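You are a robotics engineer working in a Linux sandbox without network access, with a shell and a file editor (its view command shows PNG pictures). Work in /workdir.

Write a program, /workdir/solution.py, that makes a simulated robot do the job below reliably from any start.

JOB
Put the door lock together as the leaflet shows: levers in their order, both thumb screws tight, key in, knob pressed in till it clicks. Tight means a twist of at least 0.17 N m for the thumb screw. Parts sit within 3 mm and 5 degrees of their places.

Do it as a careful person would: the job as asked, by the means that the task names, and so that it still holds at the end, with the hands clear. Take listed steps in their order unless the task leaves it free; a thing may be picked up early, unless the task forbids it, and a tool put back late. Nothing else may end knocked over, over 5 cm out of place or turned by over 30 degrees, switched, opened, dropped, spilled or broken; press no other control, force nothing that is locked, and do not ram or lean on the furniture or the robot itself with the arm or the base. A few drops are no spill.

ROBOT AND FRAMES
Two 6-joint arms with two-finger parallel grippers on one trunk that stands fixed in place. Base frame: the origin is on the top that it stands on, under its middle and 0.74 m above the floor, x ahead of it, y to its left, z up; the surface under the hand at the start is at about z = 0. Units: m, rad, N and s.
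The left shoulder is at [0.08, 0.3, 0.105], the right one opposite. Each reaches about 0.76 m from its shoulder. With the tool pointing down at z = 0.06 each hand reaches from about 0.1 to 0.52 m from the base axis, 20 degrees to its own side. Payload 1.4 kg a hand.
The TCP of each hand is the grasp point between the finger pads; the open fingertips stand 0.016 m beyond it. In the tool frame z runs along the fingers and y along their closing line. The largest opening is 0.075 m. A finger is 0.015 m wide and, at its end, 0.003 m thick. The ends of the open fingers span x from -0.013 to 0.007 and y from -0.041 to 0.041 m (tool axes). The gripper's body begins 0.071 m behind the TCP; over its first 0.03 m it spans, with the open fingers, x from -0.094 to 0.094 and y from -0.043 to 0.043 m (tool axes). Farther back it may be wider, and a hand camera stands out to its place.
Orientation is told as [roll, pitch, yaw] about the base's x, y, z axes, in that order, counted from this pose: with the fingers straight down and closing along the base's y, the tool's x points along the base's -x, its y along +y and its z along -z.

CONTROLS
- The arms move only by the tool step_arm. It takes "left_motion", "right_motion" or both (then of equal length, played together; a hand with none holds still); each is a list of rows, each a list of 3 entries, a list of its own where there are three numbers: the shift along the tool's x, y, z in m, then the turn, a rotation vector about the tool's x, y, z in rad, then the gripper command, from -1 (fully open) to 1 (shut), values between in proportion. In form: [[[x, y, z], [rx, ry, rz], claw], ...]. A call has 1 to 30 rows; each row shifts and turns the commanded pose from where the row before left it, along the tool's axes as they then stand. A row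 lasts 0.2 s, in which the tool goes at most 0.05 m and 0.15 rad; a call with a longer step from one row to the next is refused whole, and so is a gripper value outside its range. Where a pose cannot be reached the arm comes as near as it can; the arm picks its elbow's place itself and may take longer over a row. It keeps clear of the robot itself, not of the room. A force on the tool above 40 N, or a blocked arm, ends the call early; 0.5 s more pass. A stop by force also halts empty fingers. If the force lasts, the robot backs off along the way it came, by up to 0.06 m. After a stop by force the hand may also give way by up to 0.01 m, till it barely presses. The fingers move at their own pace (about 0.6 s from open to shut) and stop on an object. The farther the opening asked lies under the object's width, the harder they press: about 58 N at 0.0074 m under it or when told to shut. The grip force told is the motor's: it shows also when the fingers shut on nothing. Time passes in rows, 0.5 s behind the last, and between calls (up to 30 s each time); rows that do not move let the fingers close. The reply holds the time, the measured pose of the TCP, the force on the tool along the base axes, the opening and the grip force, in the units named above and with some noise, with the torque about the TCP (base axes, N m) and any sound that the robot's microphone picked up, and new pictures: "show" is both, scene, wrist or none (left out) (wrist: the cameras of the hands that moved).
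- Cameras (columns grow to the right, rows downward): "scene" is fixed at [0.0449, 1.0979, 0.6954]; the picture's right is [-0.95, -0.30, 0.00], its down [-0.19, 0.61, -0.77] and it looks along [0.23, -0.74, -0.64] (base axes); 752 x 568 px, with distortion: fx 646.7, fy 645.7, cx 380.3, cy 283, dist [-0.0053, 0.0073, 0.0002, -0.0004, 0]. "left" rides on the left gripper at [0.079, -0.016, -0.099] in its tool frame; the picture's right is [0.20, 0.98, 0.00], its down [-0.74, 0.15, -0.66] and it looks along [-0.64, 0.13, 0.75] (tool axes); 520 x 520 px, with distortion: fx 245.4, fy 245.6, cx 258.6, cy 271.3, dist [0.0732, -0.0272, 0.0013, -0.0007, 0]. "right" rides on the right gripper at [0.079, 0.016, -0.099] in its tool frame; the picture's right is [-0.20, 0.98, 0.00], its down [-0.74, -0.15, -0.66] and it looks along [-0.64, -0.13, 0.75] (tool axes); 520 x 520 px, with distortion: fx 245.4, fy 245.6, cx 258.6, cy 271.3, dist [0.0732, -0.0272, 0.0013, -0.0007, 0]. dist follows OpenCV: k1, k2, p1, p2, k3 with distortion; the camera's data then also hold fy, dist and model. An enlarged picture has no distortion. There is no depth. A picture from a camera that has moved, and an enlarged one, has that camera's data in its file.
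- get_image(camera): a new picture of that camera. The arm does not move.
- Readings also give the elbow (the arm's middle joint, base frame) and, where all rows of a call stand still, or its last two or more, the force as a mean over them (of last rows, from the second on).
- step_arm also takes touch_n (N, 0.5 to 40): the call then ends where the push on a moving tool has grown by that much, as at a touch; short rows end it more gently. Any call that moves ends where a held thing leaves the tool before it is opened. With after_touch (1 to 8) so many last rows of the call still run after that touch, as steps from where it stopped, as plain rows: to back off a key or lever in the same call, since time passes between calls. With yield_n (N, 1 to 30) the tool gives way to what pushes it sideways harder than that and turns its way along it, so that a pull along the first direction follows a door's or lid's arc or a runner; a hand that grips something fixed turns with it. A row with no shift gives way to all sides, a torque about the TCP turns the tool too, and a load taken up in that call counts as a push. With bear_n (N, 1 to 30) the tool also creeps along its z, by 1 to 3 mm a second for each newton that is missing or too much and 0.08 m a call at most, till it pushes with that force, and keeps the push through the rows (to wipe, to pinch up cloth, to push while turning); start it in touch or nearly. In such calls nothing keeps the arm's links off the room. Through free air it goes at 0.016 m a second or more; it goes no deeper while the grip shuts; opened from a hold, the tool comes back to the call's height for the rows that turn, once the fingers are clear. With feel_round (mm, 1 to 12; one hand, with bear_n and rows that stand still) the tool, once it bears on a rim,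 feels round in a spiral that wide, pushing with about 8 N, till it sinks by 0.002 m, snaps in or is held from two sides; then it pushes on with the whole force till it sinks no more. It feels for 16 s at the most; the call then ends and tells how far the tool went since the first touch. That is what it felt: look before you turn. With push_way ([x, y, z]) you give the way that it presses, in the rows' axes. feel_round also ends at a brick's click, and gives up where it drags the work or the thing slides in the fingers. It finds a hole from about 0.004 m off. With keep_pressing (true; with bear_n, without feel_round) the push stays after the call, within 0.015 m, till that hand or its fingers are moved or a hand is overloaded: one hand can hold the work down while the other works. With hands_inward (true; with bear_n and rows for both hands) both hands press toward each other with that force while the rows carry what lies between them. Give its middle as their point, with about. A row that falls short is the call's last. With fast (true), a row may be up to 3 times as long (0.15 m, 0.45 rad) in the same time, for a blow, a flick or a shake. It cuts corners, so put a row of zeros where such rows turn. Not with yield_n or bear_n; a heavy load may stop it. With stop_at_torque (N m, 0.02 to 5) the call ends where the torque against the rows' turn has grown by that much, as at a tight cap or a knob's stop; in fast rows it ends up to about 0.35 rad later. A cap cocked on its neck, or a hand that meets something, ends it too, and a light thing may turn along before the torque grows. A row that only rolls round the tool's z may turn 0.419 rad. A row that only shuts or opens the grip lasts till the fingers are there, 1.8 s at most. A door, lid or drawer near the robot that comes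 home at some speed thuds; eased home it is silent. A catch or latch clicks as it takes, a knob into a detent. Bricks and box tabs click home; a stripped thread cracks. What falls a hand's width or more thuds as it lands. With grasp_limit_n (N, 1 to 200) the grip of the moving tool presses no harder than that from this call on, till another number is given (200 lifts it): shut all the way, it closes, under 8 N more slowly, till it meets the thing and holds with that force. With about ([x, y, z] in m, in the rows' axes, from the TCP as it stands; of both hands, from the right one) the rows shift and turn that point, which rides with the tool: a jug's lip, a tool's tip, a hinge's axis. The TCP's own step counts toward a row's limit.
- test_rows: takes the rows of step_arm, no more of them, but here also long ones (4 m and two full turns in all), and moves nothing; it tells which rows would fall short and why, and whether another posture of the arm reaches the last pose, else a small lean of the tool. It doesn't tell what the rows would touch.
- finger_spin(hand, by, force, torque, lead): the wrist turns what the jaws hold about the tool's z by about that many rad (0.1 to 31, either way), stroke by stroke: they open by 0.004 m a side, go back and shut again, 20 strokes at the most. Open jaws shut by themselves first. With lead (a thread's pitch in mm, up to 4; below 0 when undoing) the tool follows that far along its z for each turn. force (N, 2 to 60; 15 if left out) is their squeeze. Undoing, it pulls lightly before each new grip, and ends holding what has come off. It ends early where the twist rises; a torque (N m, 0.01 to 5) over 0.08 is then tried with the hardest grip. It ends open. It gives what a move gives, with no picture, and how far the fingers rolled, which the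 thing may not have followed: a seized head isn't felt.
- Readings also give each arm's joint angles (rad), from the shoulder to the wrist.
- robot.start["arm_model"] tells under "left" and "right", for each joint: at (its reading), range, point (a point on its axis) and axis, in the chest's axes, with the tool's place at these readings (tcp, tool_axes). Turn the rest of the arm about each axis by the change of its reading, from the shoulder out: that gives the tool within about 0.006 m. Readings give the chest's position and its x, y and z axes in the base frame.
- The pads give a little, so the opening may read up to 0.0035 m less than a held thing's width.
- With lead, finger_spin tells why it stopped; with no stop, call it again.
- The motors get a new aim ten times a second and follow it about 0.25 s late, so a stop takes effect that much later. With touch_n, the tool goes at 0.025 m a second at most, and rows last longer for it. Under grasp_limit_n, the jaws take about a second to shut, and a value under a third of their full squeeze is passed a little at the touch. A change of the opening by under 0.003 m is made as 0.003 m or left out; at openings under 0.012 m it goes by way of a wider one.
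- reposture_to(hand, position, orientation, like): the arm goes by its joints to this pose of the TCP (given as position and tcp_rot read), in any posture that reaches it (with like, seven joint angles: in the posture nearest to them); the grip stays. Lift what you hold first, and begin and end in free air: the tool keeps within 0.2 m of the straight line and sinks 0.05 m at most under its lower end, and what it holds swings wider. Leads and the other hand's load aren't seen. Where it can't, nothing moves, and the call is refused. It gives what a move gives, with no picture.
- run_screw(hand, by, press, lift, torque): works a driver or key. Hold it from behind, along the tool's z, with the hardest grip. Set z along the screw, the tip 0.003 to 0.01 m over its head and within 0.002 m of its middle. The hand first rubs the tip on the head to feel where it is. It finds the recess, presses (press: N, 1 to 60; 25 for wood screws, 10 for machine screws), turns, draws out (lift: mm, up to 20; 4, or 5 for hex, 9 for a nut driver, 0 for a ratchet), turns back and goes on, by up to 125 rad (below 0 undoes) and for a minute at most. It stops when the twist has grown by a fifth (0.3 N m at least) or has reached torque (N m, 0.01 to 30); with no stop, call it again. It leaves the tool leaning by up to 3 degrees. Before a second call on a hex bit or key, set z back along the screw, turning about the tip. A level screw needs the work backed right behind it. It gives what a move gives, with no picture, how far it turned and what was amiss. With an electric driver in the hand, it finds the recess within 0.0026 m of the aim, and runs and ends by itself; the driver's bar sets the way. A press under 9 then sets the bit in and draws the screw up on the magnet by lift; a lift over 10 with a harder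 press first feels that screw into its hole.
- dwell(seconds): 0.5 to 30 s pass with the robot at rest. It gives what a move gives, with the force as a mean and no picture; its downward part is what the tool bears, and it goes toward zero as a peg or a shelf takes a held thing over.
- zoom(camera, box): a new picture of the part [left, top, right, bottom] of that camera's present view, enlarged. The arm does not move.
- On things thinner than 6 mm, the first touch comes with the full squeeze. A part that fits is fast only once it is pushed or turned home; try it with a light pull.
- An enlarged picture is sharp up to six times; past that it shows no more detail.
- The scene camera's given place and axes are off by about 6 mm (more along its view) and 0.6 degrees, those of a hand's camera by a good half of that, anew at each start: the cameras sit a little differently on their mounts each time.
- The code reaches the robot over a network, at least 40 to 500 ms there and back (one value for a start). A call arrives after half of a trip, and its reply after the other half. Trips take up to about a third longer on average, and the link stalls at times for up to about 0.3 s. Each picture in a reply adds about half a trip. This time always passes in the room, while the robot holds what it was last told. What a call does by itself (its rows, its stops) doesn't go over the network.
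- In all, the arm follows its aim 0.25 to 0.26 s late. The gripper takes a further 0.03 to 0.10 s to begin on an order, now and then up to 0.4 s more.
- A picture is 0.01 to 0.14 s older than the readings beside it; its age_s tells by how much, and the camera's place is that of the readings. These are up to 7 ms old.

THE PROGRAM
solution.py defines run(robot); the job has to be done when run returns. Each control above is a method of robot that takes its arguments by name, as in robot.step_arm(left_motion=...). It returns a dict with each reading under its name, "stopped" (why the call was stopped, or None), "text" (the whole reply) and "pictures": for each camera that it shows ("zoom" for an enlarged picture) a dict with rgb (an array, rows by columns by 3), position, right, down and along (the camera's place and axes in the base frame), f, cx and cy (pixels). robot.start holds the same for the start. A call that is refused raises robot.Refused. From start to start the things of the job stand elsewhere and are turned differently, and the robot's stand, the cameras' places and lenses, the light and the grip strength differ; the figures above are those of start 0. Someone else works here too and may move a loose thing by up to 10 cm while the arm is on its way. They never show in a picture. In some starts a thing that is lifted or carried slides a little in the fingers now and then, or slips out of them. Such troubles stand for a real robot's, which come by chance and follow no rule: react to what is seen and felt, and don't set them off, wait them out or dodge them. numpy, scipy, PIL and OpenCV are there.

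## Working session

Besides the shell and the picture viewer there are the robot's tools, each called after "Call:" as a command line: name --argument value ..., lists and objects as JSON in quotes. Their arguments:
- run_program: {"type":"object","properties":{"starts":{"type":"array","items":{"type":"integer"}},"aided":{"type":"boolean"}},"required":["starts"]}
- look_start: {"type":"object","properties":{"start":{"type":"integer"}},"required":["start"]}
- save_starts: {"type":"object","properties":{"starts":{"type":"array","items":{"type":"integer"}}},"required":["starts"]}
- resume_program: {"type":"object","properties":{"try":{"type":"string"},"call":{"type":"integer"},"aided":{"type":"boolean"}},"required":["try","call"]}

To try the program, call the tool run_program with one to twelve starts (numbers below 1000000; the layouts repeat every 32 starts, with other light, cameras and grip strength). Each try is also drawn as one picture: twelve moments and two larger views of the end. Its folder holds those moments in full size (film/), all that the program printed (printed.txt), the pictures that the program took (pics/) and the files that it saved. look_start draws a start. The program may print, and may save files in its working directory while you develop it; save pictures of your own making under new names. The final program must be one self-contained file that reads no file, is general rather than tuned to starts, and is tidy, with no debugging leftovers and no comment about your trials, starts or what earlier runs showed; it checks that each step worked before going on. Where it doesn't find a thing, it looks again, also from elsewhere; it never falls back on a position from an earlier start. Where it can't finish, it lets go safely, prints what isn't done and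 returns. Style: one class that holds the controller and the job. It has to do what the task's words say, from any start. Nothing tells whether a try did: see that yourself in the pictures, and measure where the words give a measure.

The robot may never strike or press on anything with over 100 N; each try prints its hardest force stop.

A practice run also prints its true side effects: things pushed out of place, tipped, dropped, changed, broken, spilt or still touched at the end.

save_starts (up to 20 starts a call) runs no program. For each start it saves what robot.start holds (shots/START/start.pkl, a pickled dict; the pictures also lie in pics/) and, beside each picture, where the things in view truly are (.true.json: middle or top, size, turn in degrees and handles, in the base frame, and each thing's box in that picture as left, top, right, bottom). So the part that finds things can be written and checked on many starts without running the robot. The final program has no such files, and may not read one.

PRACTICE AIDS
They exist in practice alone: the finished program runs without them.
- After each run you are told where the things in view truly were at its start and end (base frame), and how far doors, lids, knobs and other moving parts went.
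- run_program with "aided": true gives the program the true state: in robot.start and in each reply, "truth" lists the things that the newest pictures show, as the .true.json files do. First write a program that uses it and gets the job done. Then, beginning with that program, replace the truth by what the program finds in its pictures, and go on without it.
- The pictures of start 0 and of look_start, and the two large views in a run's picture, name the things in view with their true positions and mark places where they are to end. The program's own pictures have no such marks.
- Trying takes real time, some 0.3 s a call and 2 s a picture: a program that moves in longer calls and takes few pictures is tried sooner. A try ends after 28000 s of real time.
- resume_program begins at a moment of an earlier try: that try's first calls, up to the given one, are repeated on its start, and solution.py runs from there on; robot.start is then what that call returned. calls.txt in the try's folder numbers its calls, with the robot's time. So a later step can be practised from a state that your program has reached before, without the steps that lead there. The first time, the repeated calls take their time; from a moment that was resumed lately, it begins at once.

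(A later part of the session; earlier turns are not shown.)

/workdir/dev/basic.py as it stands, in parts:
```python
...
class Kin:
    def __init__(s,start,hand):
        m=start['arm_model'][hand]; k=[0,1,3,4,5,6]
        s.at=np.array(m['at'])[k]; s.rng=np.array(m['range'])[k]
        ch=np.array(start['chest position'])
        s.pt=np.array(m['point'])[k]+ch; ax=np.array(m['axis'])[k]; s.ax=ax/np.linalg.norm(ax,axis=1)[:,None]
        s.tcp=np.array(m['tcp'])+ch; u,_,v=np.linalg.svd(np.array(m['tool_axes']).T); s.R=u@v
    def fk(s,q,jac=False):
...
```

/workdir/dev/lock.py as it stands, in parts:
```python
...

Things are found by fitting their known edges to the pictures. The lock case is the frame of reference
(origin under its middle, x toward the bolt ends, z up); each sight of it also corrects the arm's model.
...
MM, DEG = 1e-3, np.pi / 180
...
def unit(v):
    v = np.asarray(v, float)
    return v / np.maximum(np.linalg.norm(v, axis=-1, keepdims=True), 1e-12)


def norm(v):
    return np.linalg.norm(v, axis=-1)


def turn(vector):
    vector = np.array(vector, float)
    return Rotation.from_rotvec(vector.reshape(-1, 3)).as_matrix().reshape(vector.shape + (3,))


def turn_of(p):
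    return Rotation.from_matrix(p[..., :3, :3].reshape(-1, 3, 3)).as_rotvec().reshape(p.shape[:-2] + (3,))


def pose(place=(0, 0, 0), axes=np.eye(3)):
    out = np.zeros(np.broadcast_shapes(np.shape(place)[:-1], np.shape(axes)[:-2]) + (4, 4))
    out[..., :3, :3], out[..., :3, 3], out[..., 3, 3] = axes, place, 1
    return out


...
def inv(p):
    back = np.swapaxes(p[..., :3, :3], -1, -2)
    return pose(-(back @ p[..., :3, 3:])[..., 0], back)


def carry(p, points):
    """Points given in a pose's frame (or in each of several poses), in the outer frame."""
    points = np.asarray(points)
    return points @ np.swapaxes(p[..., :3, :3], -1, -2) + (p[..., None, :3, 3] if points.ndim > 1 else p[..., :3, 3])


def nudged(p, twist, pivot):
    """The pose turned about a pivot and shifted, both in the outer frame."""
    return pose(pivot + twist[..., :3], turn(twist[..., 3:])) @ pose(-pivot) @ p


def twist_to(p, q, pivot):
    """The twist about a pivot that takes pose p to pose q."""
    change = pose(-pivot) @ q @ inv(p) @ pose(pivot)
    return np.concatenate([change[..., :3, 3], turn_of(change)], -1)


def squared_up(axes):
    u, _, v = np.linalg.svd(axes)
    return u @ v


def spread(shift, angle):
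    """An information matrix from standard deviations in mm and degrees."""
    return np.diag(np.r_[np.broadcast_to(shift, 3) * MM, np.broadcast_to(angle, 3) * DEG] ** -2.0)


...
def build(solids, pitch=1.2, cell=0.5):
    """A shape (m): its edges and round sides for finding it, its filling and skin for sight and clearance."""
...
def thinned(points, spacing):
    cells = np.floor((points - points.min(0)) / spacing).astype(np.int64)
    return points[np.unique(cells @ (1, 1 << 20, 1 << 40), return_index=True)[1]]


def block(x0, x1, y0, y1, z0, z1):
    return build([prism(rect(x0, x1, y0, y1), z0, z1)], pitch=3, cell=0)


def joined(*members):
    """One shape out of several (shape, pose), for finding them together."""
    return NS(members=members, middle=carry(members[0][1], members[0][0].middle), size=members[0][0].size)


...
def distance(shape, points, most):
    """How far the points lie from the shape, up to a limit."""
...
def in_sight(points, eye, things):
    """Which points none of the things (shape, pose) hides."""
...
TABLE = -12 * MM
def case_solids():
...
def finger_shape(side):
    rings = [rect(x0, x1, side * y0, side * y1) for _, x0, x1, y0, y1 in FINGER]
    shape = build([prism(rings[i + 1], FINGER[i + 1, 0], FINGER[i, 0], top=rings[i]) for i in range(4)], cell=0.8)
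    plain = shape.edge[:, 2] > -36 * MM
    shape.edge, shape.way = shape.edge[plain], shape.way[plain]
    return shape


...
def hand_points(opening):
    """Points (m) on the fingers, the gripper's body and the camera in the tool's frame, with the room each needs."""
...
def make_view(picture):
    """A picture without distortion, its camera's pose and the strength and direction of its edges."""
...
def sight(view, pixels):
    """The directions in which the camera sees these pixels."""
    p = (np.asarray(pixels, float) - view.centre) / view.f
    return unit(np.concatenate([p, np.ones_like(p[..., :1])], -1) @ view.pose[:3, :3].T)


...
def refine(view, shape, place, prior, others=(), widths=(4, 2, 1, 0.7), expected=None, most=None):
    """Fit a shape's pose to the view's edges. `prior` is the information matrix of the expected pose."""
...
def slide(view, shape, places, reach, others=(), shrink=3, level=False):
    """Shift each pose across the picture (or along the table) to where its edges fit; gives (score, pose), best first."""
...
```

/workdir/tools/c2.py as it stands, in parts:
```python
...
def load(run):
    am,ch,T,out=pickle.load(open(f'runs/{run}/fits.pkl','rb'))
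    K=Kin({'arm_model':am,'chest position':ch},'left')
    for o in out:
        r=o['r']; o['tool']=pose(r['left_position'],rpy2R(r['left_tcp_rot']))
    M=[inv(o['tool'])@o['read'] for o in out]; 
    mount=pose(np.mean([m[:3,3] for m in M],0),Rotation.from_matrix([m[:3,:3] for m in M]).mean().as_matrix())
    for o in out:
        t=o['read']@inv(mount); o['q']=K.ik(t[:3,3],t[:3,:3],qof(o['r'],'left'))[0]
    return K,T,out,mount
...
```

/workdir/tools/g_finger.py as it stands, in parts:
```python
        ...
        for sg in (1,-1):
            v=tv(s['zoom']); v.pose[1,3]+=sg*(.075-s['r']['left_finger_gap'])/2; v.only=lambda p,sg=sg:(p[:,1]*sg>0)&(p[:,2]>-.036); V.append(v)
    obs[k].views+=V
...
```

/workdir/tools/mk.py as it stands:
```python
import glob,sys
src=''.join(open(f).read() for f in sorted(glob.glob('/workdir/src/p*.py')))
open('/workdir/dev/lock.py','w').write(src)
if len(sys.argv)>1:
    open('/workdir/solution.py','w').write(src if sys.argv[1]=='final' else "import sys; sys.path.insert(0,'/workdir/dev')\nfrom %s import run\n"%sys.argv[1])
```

```bash
cd /workdir && cat > src/p4_ctrl.py <<'EOF'
# ---------------------------------------------------------------- the robot at work

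JOINTS = [0, 1, 3, 4, 5, 6]
MID = np.array([0, 0.4, 1.5, 1.2, 1.57, 0])
WRIST = np.array([0, 0, 0, 1, 1, 1])
DRAG = np.array([5, 14, 14, 10, 12, 12]) * 1e-3  # how far a moving joint trails its command
SHAKE = np.array([7, 18, 18, -13, 15, 14]) * 1e-3  # a change of command that just frees a resting joint
WIDE = 0.075
# Likely size of the arm's flaws. Per joint: offset, gain, give under weight, play; then the stand's and camera's pose.
FLAWS = np.array([[40, 30, 30, 40, 30, 50], [3, 8, 8, 10, 4, 3], [1, 20, 20, 150, 150, 10], [3, 1, 1, 1, 1.5, 1.5],
                  [30, 30, 10, 15, 25, 50], [3.5, 3.5, 3.5, 5, 5, 5]]) * 1e-3


class Stuck(Exception):
    """The job cannot go on."""


class Locksmith:
    def __init__(self, robot):
        self.robot = robot
        start = robot.start
        model = start['arm_model']['left']
        chest = pose(start['chest position'], np.array(start['chest axes']).T)
        self.rest, self.limits = np.array(model['at'])[JOINTS], np.array(model['range'])[JOINTS]
        self.axes = unit(np.array(model['axis'])[JOINTS]) @ chest[:3, :3].T
        self.points = carry(chest, np.array(model['point'])[JOINTS])
        self.flange = chest @ pose(model['tcp'], squared_up(np.array(model['tool_axes']).T))
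        self.screws = np.zeros((6, 4, 4))
        self.screws[:, :3, :3] = np.cross(np.eye(3), self.axes[:, None])
        self.screws[:, :3, 3] = np.cross(self.points, self.axes)
        self.stand, self.flaws, self.sightings = pose((0, 0, TABLE)), np.zeros((6, 6)), []
        self.way, self.bias, self.opening, self.held = np.zeros(6), np.zeros(6), WIDE, None
        self.read(start)
        self.command = self.q
        self.mount = inv(self.chain(self.q)[0]) @ make_view(start['pictures']['left']).pose
        self.mount_seen = np.zeros(6), np.zeros((6, 6))
        self.fingers = [finger_shape(side) for side in (1, -1)]
        self.body = block(-95, 10, -45, 45, -101, -68)
        self.case = build(case_solids(), pitch=1.8)
        self.things = {'unseen': (block(-1000, 1000, -1000, 1000, 0, 90), np.eye(4))}

    # ------------------------------------------------------------ the arm's model

    def chain(self, q):
        """The tool's pose and the joints' axes and points, as the arm itself reckons them."""
        link, axes, points = np.eye(4), [], []
        for i, screw in enumerate(self.screws):
            angle = (q[..., i] - self.rest[i])[..., None, None]
            link = link @ (np.eye(4) + np.sin(angle) * screw + (1 - np.cos(angle)) * (screw @ screw))
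            axes.append(link[..., :3, :3] @ self.axes[i])
            points.append(carry(link, self.points[i]))
        return link @ self.flange, np.stack(axes, -2), np.stack(points, -2)

    def arm(self, q, way=0, flaws=None):
        """The same as they truly lie in the lock's frame, by the flaws known so far."""
        offset, gain, give, play, stand, _ = np.moveaxis(self.flaws if flaws is None else flaws, -2, 0)
        tool, axes, points = self.chain(q)
        lever = np.sum(np.cross(points - carry(tool, (-0.04, 0, -0.09))[..., None, :], Z) * axes, -1)
        tool, axes, points = self.chain(q + offset + gain * (q - MID) + give * lever + play * way)
        stand = self.stand @ pose(stand[..., :3], turn(stand[..., 3:]))
        return stand @ tool, axes @ np.swapaxes(stand[..., :3, :3], -1, -2), carry(stand, points)

    def tool(self):
        return self.arm(self.q, self.way)[0]

    def lens(self, flaws=None):
        """The camera's true pose on the hand."""
        mount = (self.flaws if flaws is None else flaws)[..., 5, :]
        return nudged(self.mount, mount, self.mount[:3, 3])

    @staticmethod
    def jacobian(axes, points, at):
        return np.swapaxes(np.concatenate([np.cross(axes, at[..., None, :] - points), axes], -1), -1, -2)

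    def solve(self, goals, seed=None, model=None, firm=1.0, margin=0.03):
        """Joint angles for tool poses and whether they reach them; with `firm` < 1 the tool's lean may give way."""
        model = model or self.arm
        if seed is None:
            _, axes, points = model(MID)
            out = carry(goals, (-0.044, 0, -0.165)) - points[0]
            heading = np.arctan2(np.sum(out * axes[1], -1), out @ np.cross(axes[1], Z))
            side = (turn(heading[..., None] * Z) @ axes[1])[..., None, :] @ goals[..., :3, :3]
            seed = MID + heading[..., None] * np.eye(6)[0] * np.sign(axes[0, 2])
            seed[..., 5] = np.arctan2(side[..., 0, 0], side[..., 0, 1]) * -np.sign(axes[5, 2])
        low, high = self.limits[:, 0] + margin, self.limits[:, 1] - margin
        q, weight = np.clip(seed + np.zeros(goals.shape[:-2] + (6,)), low, high), np.repeat([1, 0.2 * firm], 3)
        for _ in range(16):
            tool, axes, points = model(q)
            miss = np.concatenate([(goals - tool)[..., :3, 3], turn_of(goals @ inv(tool))], -1) * weight
            if np.abs(miss).max() < 1e-6:
                break
            rates = self.jacobian(axes, points, tool[..., :3, 3]) * weight[:, None]
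            for _ in range(2):
                back = np.swapaxes(rates, -1, -2)
                step = np.linalg.solve(back @ rates + 1e-5 * np.eye(6), back @ miss[..., None])[..., 0]
                rates = rates * ~((q <= low) & (step < 0) | (q >= high) & (step > 0))[..., None, :]
            q = np.clip(q + step / np.maximum(np.abs(step).max(-1, keepdims=True) / 0.4, 1), low, high)
        return q, norm(miss) < 0.3 * MM

    def calibrate(self):
        """Fit the arm's flaws to all sightings of the lock and of the fingers."""
        q, way, seen, weight = (np.array(v) for v in zip(*self.sightings[:12], *self.sightings[12:][-60:]))
        for _ in range(3):
            trials = self.flaws + np.vstack([np.zeros(36), 1e-5 * np.eye(36)]).reshape(37, 1, 6, 6)
            miss = twist_to(self.arm(q, way, trials)[0] @ self.lens(trials), seen, self.case.middle)
            miss = (weight @ miss[..., None])[..., 0]
            miss = (miss / np.sqrt(1 + np.sum(miss[0] ** 2, -1, keepdims=True) / 30)).reshape(37, -1)
            rates, prior = (miss[0] - miss[1:]) / 1e-5, np.diag(FLAWS.ravel() ** -2.0)
            pull = -prior @ self.flaws.ravel()
            prior[30:, 30:] += self.mount_seen[1]
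            pull[30:] += self.mount_seen[1] @ (self.mount_seen[0] - self.flaws[5])
            self.flaws = self.flaws + np.linalg.solve(rates @ rates.T + prior, rates @ miss[0] + pull).reshape(6, 6)

    # ------------------------------------------------------------ moving

    def read(self, reply):
        self.reply, self.q = reply, np.array(reply['left_joint angles'])[JOINTS]
        self.gap = reply['left_finger_gap']

    def play(self, commands, **limits):
        """Send joint commands, one a row, as the steps of the tool that they stand for."""
        commands = np.clip(commands, self.limits[:, 0] + 0.002, self.limits[:, 1] - 0.002)
        line = [self.command]
        for command in commands:
            line += list(np.linspace(line[-1], command, int(self.stride(line[-1], command) / 0.045) + 2)[1:])
        claw = 1 - 2 * self.opening / WIDE
        for first in range(0, len(line) - 1, 30):
            tools = self.chain(np.array(line[first:first + 31]))[0]
            steps = inv(tools[:-1]) @ tools[1:]
            rows = [[step[:3, 3].tolist(), spin.tolist(), claw] for step, spin in zip(steps, turn_of(steps))]
            self.read(self.robot.step_arm(left_motion=rows, **limits))
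            self.command = line[first + len(rows)]
            if self.reply['stopped']:
                self.resync()
                return False
        return True

    def stride(self, a, b):
        """The length of a step between joint angles: the tool's shift, or its turn at 0.32 m a radian."""
        step = inv(self.chain(a)[0]) @ self.chain(b)[0]
        return np.maximum(norm(step[..., :3, 3]), 0.32 * norm(turn_of(step)))

    def resync(self):
        """After the robot has changed its own command, take the present pose for it."""
        self.command = self.q + self.bias

    def glide(self, path, pace, free=True, **limits):
        """Follow joint angles at so many m a row, leading each joint by its drag. In free air, learn its sag."""
        path = np.vstack([self.q, path])
        rows = np.r_[0, np.cumsum(self.stride(path[:-1], path[1:]) / pace + 1e-9)]
        times = np.linspace(0, rows[-1], int(np.ceil(rows[-1])) + 1)
        line = np.stack([np.interp(times, rows, column) for column in path.T], 1)
        lead = np.tanh(np.diff(line, axis=0) / 0.002)
        lead = np.vstack([lead[:1], (lead[1:] + lead[:-1]) / 2, lead[-1:]])
        done = self.play(line + self.bias + DRAG * lead, **limits)
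        self.way = np.where(np.abs(lead[-1]) > 0.5, np.sign(lead[-1]), self.way)
        if done and free:
            self.learn(path[-1], np.abs(lead[-1]) > 0.9)
        return done

    def learn(self, aim, moved):
        miss = aim - self.q
        self.bias = self.bias + np.where(moved, 0.35 * miss, 0) + np.sign(miss) * np.maximum(
            np.abs(miss) - np.where(moved, 0.007, 1.5 * DRAG), 0) * 0.65

    def shake(self, aim, joints=1, free=True):
        """Bring joints to rest at their aims by a dying quiver, which takes the friction out."""
        sizes = np.linspace(2.3, 1, 8) * (-1) ** np.arange(8)
        self.play(aim + self.bias + np.outer(np.r_[sizes, 0], SHAKE * joints))
        self.way = self.way * (1 - joints)
        if free:
            self.learn(aim, np.ones(6) * joints > 0)

    def line_to(self, goal, count=6):
        """Joint angles along the straight way of the tool to a pose."""
        here = self.tool()
        way = twist_to(here, goal, here[:3, 3])
        return self.solve(nudged(here, np.outer(np.arange(1, count + 1) / count, way), here[:3, 3]), self.q, margin=0.01)[0]

    def set_fingers(self, opening, **limits):
        self.opening = float(np.clip(opening, 0, WIDE))
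        self.play([self.command] * 3, **limits)

    # ------------------------------------------------------------ keeping clear

    def room(self, points, skip=(), most=0.03):
        """How far points lie from the table and the known things, up to a limit."""
        flat = points.reshape(-1, 3)
        out, low, high = np.minimum(flat[:, 2] - TABLE, most), flat.min(0), flat.max(0)
        for name, (shape, place) in self.things.items():
            middle = carry(place, shape.middle)
            if name not in skip and norm(np.maximum(np.maximum(low - middle, middle - high), 0)) < shape.size / 2 + most:
                out = np.minimum(out, distance(shape, carry(inv(place), flat), most))
        return out.reshape(points.shape[:-1])

    def clearance(self, q, opening, skip=(), most=0.012, load=None):
        """The least room round the hand, the wrist and a load (points in the tool's frame) at joint angles."""
        tool, axes, points = self.arm(q)
        hand = hand_points(round(opening, 3))
        wrist = np.stack([points[..., 3, :], points[..., 4, :] + 0.03 * axes[..., 4, :], points[..., 5, :]], -2)
        fine, out = hand[:, 3] < 6 * MM, self.room(wrist, skip, 0.045 + most).min(-1) - 0.045
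        for some in (hand[fine], hand[~fine]):
            out = np.minimum(out, (self.room(carry(tool, some[:, :3]), skip, most + some[:, 3].max()) - some[:, 3]).min(-1))
        if load is not None:
            out = np.minimum(out, self.room(carry(tool, load), skip, most).min(-1))
        return np.minimum(out, most)

    def travel(self, goal):
        """Go to joint angles by the lowest way that keeps clear of everything."""
        ends, opening = np.array([self.q, goal]), max(self.gap, self.opening)
        load = carry(self.held.grip, thinned(self.held.shape.skin, 5 * MM)) if self.held else None
        tools, axes, points = self.arm(ends)
        inward = unit((points[:, 0] - tools[:, :3, 3]) * (1, 1, 0))
        best = None
        for height in (-1, 0.05, 0.07, 0.09, 0.115, 0.14, 0.17, 0.21):
            for back in (0, 0.06)[:1 + (height > 0.08)]:
                rise = np.maximum(height - tools[:, 2, 3], 0)[:, None] * Z
                drawn = back * inward * (norm(points[:, 0] - tools[:, :3, 3]) > 0.3)[:, None]
                via = self.solve(pose([0.5 * rise, rise + drawn]) @ tools, ends, firm=0.2)[0]
                marks = np.array([ends[0], via[0, 0], via[1, 0], via[1, 1], via[0, 1], ends[1]])
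                counts = (self.stride(marks[:-1], marks[1:]) / 0.012).astype(int) + 2
                path = np.vstack([marks[:1]] + [np.linspace(a, b, n)[1:] for a, b, n in zip(marks, marks[1:], counts)])
                room = self.clearance(path, opening, most=0.025, load=load)
                gone = np.r_[0, np.cumsum(self.stride(path[:-1], path[1:]))]
                need = np.minimum(np.minimum(room[0] + 0.15 * gone, room[-1] + 0.15 * (gone[-1] - gone)) - MM, 0.014)
                if best is None or (room - need).min() > best[0]:
                    best = (room - need).min(), path, room, np.minimum(gone, gone[-1] - gone)
                if best[0] >= 0:
                    break
            if best[0] >= 0:
                break
        _, path, room, from_end = best
        pace = np.clip(np.minimum(0.004 + 1.3 * room, 0.012 + 0.6 * from_end), 0.005, 0.028 if self.held else 0.038)
        return self.glide(path[1:], pace[1:])

EOF
cat > src/p5_see.py <<'EOF'
    # ------------------------------------------------------------ looking

    def look(self, point, radius):
        """An enlarged picture of the hand camera round a point."""
        seen = carry(inv(self.tool() @ self.lens()), point)
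        lens = self.robot.start['pictures']['left']
        size, slope = np.array(lens['rgb'].shape[1::-1]), seen[:2] / max(seen[2], 0.02)
        bend = 1 + min(slope @ slope, 1.5) * lens['dist'][0]
        half = np.clip(lens['f'] * radius / max(seen[2], 0.02), size.min() / 12, size.min() / 2)
        centre = np.clip((lens['cx'], lens['cy']) + lens['f'] * slope * bend, half, size - half)
        box = np.round(np.r_[centre - half, centre + half]).astype(int).tolist()
        view = make_view(self.robot.zoom(camera='left', box=box)['pictures']['zoom'])
        self.q = view.q = self.solve(view.pose @ inv(self.mount), self.q, self.chain, margin=-0.1)[0]
        view.pose = self.tool() @ self.lens()
        return view

    def hand_in(self, view):
        """The fingers and the gripper's body as things (shape, pose) in a view."""
        tool = view.pose @ inv(self.lens())
        return [(finger, tool @ pose(side * self.gap / 2 * Y)) for finger, side in zip(self.fingers, (1, -1))] + [(self.body, tool)]

    def in_the_way(self, view, *skip):
        things = [thing for name, thing in self.things.items() if name not in skip + ('unseen', 'board', 'leaflet', 'arm')]
        if self.held and self.held.name not in skip:
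            things.append((self.held.shape, view.pose @ inv(self.lens()) @ self.held.grip))
        return self.hand_in(view) + things

    def track(self, view, shape, expected, shift, angle, others):
        """The best fit of a shape near an expected pose, with doubts in mm and degrees."""
        middle, prior = carry(expected, shape.middle), spread(shift, angle)
        ray = unit(middle - view.pose[:3, 3])
        steps = (0, -1, 1, -2, 2)[:1 + 2 * min(int(np.max(angle) * DEG * shape.size / 0.004), 2)]
        depths = (0, -1, 1)[:1 + 2 * (np.max(shift) > 3)]
        guesses = [nudged(expected, np.r_[ray * d * np.max(shift) * MM, ray * a * np.max(angle) * DEG], middle)
                   for a in steps for d in depths]
        starts = [expected] + [place for _, place in slide(view, shape, guesses, 2.5 * np.max(shift) * MM, others)[:3]]
        fits = [refine(view, shape, place, prior, others, (5, 3, 1.5), expected, 600) for place in starts]
        return refine(view, shape, max(fits, key=lambda fit: fit.score).pose, prior, others, (1.5, 1, 0.7), expected)

    def see_fingers(self, view):
        """Learn from the open fingers how the camera truly sits on the hand."""
        both = joined(*((finger, pose(side * self.gap / 2 * Y)) for finger, side in zip(self.fingers, (1, -1))))
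        view = NS(**{**vars(view), 'pose': self.mount})
        starts = pose(3 * MM * np.vstack([0 * X, np.eye(3), -np.eye(3)]))
        fit = max((refine(view, both, start, spread(4, 0.3), (), (6, 4, 2, 1, 0.7), np.eye(4)) for start in starts),
                  key=lambda fit: fit.score)
        if fit.score > 0.45:
            doubt = np.linalg.inv(spread(0.4, 0.3))
            shift = np.eye(6)
            shift[:3, 3:] = np.cross(np.eye(3), self.mount[:3, 3]).T
            self.flaws[5] = twist_to(self.mount, inv(fit.pose) @ self.mount, self.mount[:3, 3])
            self.mount_seen = self.flaws[5].copy(), np.linalg.inv(shift @ doubt @ shift.T)
        return fit.score > 0.45

    def anchor(self, view, shift=2.5, angle=1):
        """Correct the view's pose and the arm's model by the lock, if it is in sight."""
        lock = joined(*(self.things[name] for name in ('case', 'lid') if name in self.things))
        others = self.in_the_way(view, 'case', 'lid')
        fit = self.track(view, lock, np.eye(4), shift, angle, others)
        if fit.score < 0.4 or fit.count < 300:
            return False
        fit = refine(view, lock, fit.pose, spread(20, 5), others, (1, 0.7))
        seen = inv(fit.pose) @ view.pose
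        rates = self.jacobian(*self.arm(view.q)[1:], self.case.middle)
        doubt = 4 * np.linalg.inv(fit.info) + 0.0008 ** 2 * rates @ rates.T + np.linalg.inv(spread(0.1, 0.03))
        self.sightings.append((view.q, self.way, seen, np.linalg.inv(np.linalg.cholesky(doubt))))
        self.calibrate()
        expected = view.pose = self.tool() @ self.lens()
        fit = refine(view, lock, expected @ inv(seen), spread(0.7, 0.2), self.in_the_way(view, 'case', 'lid'), (1, 0.7), np.eye(4))
        view.pose = inv(fit.pose) @ view.pose
        return True

    def vantages(self, point, reach, slopes=(0, 20, 35), skip=()):
        """Joint angles, clear of everything, from which the camera sees a point above the fingertips; their slopes."""
        ways = [(h, s, r) for s in slopes for h in range(0, 360, 30 if s else 360) for r in range(0, 360, 30)]
        frames = Rotation.from_euler('ZXZ', np.array(ways) + (0, 180, 0), degrees=True).as_matrix()
        cameras = pose(point - reach * frames[:, :, 2], frames @ turn(-X * 27 * DEG))
        q, reached = self.solve(cameras @ inv(self.lens()), margin=0.08)
        things = [thing for name, thing in self.things.items() if name not in (*skip, 'unseen', 'board')]
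        reached &= [ok and in_sight(point[None] + 4 * MM * Z, eye, things)[0] for ok, eye in zip(reached, cameras[:, :3, 3])]
        if reached.any():
            reached[reached] = self.clearance(q[reached], max(self.gap, self.opening), most=0.02) > 0.015
        return q[reached], np.array(ways)[reached, 1]

    def view_of(self, point, reach, radius, unlike=(), skip=()):
        """Move to where the camera sees a point well, if need be from another side than before, and look."""
        for stretch in (1, 1.25, 0.8, 1.6):
            q, slopes = self.vantages(point, reach * stretch, (0, 20, 35, 50), skip)
            if len(q):
                cost = norm((q - self.q) * (1, 1, 1, 1, 1, 0.4)) + (slopes / 25) ** 2
                eyes = (self.arm(q)[0] @ self.lens())[:, :3]
                for before in unlike:
                    cost += 3 * np.exp(-(norm(eyes[:, :, 3] - before[:3, 3]) / (0.5 * reach)) ** 2)
                self.travel(q[cost.argmin()])
                return self.look(point, radius)
        return None

EOF
cat > dev/exp_survey.py <<'EOF'
import pickle,lock as L
from lock import *
def run(robot):
    s=Locksmith(robot); out=[]; truth={}
    def note(r):
        for t in r.get('truth',[]):
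            if not any(np.allclose(t['centre'],u['centre'],atol=.003) for u in truth.get(t['name'],[])): truth.setdefault(t['name'],[]).append(t)
    note(robot.start); z=robot.zoom
    def zoom(**k):
        r=z(**k); note(r); s.pic=r['pictures']['zoom']; return r
    s.robot=NS(zoom=zoom,step_arm=robot.step_arm,start=robot.start)
    def keep(tag,v,**k): out.append(dict(tag=tag,pic=s.pic,q=v.q,way=s.way.copy(),pose=v.pose,gap=s.gap,**k))
    v=s.view_of(np.array([.35,.25,.01]),.3,.2); keep('first',v)
    tip=s.look(s.tool()[:3,3],.06); ok=s.see_fingers(tip); keep('fingers',tip)
    c=truth['lock case'][0]; C=pose((*c['centre'][:2],0),turn(Z*c['yaw']*DEG))
    s.stand=inv(C)@s.stand; s.things={'case':(s.case,np.eye(4)),'unseen':s.things['unseen'],
      'leaflet':(block(-620,-20,0,200,0,300),pose((0,.168,TABLE),turn(-X*27*DEG))),'arm':(block(-45,45,-45,45,0,150),s.stand@pose((*s.points[0,:2],0)))}
    v=s.look(s.case.middle,.13); res=[s.anchor(v,12,3)]; keep('cal',v)
    for reach,slopes in ((.25,(0,20)),(.38,(50,)),(.36,(35,50)),(.25,(20,35)),(.42,(50,)),(.3,(20,35,50))):
        q,_=s.vantages(s.case.middle,reach,slopes)
        if not len(q): continue
        d=np.min([norm((q-o[0])*(2,1,1,1,1,.5)) for o in s.sightings],0) if s.sightings else np.zeros(len(q))
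        s.travel(q[d.argmax()]); v=s.look(s.case.middle,.12); p=v.pose; res.append(s.anchor(v,8,2.5)); keep('cal',v); res.append(round(float(norm(twist_to(p,v.pose,p[:3,3])[:3])*1e3),1))
    for i,x in enumerate((.2,.0,-.2,-.4)):
        for y in (-.14,.1)[::(-1)**i]:
            v=s.view_of(np.array([x,y,0]),.32,.2)
            if v: keep('survey',v)
            else: res.append((x,y))
    W=inv(pose((0,0,-TABLE))@C)
    for n in ('latch bolt','spindle follower','coil spring','dead bolt','thumb screw','door knob','door key'):
        for t in truth.get(n,[]):
            v=s.view_of(carry(W,t['centre']),.24,.09 if 'bolt' in n else .06)
            if v: keep('close',v,thing=t)
            else: res.append(n)
    pickle.dump(dict(start={k:v for k,v in robot.start.items()},out=out,truth=truth,W=W,stand=s.stand,flaws=s.flaws,sightings=s.sightings,mount_seen=s.mount_seen),open('survey.pkl','wb'))
    print(ok,res)
EOF
python tools/mk.py exp_survey && cat > dev/fake.py <<'EOF'
"""a kinematic stand-in for the robot, for dry runs"""
import pickle,numpy as np,lock as L,json,glob
from types import SimpleNamespace as NS
class Fake:
    Refused=Exception
    def __init__(s,n):
        s.start=pickle.load(open(f'/workdir/shots/{n}/start.pkl','rb')); T=[]
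        for f in glob.glob(f'/workdir/shots/{n}/**/*true.json',recursive=True):
            d=json.load(open(f)); T+=d if isinstance(d,list) else d.get('things',[])
        s.start['truth']=T; s.k=L.Locksmith(s); s.q=s.k.q; s.T=s.k.chain(s.q)[0]; s.rows=0; s.calls=0; s.gap=.075
    def step_arm(s,left_motion,**k):
        assert 1<=len(left_motion)<=30
        for a,b,c in left_motion:
            assert np.linalg.norm(a)<=.05 and np.linalg.norm(b)<=.15,(a,b)
            s.T=s.T@L.pose(a,L.turn(b)); s.q=s.k.solve(s.T,s.q,s.k.chain,margin=0)[0]; s.rows+=1; s.gap=(1-c)/2*.075
        s.calls+=1
        return {'left_joint angles':list(np.insert(s.q,2,0)),'left_finger_gap':s.gap,'stopped':None}
    def zoom(s,camera,box):
        p=dict(s.start['pictures']['left']); c=s.T@s.k.mount; p.update(position=c[:3,3],right=c[:3,0],down=c[:3,1],along=c[:3,2])
        return {'pictures':{'zoom':p}}
EOF
cd /tmp && python -c "
import sys,time; sys.path.insert(0,'/workdir/dev')
import fake,exp_survey
t=time.time(); f=fake.Fake(0); exp_survey.run(f); print(f.rows,f.calls,time.time()-t)"
```

```text
True [False, False, 0.0, False, 0.0, False, 0.0, False, 0.0]
280 22 4.471984148025513
```

```bash
cd /workdir && ls -la . src dev tools && wc -l src/*.py dev/*.py
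```

```text
.:
total 48
drwxr-xr-x 10 agent agent 4096 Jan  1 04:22 .
drwxr-xr-x 22 root  root  4096 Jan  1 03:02 ..
drwxr-xr-x  3 agent agent 4096 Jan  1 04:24 dev
drwxr-xr-x  2 agent agent 4096 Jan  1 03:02 pics
drwxr-xr-x 19 agent agent 4096 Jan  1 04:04 runs
drwxr-xr-x 34 agent agent 4096 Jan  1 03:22 shots
-rw-r--r--  1 agent agent   73 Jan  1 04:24 solution.py
drwxr-xr-x  2 agent agent 4096 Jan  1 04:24 src
drwxr-xr-x  3 agent agent 4096 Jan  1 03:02 start0
drwxr-xr-x  2 agent agent 4096 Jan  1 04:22 tools
drwxr-xr-x  2 agent agent 4096 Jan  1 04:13 view

dev:
total 100
drwxr-xr-x  3 agent agent  4096 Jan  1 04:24 .
drwxr-xr-x 10 agent agent  4096 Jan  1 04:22 ..
drwxr-xr-x  2 agent agent  4096 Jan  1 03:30 __pycache__
-rw-r--r--  1 agent agent  2651 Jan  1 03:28 basic.py
-rw-r--r--  1 agent agent  2051 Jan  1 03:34 dbg.py
-rw-r--r--  1 agent agent  2362 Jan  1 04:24 exp_survey.py
-rw-r--r--  1 agent agent  1174 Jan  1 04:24 fake.py
-rw-r--r--  1 agent agent  4137 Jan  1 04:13 fitgeo.py
-rw-r--r--  1 agent agent 43413 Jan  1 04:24 lock.py
-rw-r--r--  1 agent agent  1015 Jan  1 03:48 shapes.py
-rw-r--r--  1 agent agent 16028 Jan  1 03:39 vis.py

src:
total 64
drwxr-xr-x  2 agent agent  4096 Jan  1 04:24 .
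drwxr-xr-x 10 agent agent  4096 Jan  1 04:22 ..
-rw-r--r--  1 agent agent  2417 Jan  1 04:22 p0_head.py
-rw-r--r--  1 agent agent 10141 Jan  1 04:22 p1_shapes.py
-rw-r--r--  1 agent agent  4871 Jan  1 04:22 p2_parts.py
-rw-r--r--  1 agent agent  6272 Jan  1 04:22 p3_vision.py
-rw-r--r--  1 agent agent 13425 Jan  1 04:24 p4_ctrl.py
-rw-r--r--  1 agent agent  6287 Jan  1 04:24 p5_see.py

tools:
total 92
drwxr-xr-x  2 agent agent 4096 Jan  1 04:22 .
drwxr-xr-x 10 agent agent 4096 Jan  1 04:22 ..
-rw-r--r--  1 agent agent 1097 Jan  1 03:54 c1.py
-rw-r--r--  1 agent agent 2956 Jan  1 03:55 c2.py
-rw-r--r--  1 agent agent  818 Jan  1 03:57 c3.py
-rw-r--r--  1 agent agent  823 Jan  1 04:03 c4.py
-rw-r--r--  1 agent agent  597 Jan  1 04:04 c5.py
-rw-r--r--  1 agent agent  443 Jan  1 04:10 c6.py
-rw-r--r--  1 agent agent 2734 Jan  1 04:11 c7.py
-rw-r--r--  1 agent agent 2406 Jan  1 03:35 g_case.py
-rw-r--r--  1 agent agent 2412 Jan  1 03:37 g_case2.py
-rw-r--r--  1 agent agent 1872 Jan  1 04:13 g_finger.py
-rw-r--r--  1 agent agent 3921 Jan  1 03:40 g_parts.py
-rw-r--r--  1 agent agent  671 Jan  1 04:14 leaf.py
-rw-r--r--  1 agent agent  316 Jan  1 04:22 mk.py
-rw-r--r--  1 agent agent  850 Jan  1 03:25 mont.py
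-rw-r--r--  1 agent agent  729 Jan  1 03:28 parts.py
-rw-r--r--  1 agent agent  560 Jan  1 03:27 showlog.py
-rw-r--r--  1 agent agent  769 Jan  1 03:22 summ.py
-rw-r--r--  1 agent agent  962 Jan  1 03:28 t1.py
-rw-r--r--  1 agent agent  421 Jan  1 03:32 t2.py
-rw-r--r--  1 agent agent 1149 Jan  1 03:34 t3.py
-rw-r--r--  1 agent agent  460 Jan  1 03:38 t4.py
    80 src/p0_head.py
   197 src/p1_shapes.py
   101 src/p2_parts.py
   111 src/p3_vision.py
   235 src/p4_ctrl.py
    97 src/p5_see.py
    54 dev/basic.py
    28 dev/dbg.py
    36 dev/exp_survey.py
    20 dev/fake.py
    67 dev/fitgeo.py
   821 dev/lock.py
    15 dev/shapes.py
   326 dev/vis.py
  2188 total
```

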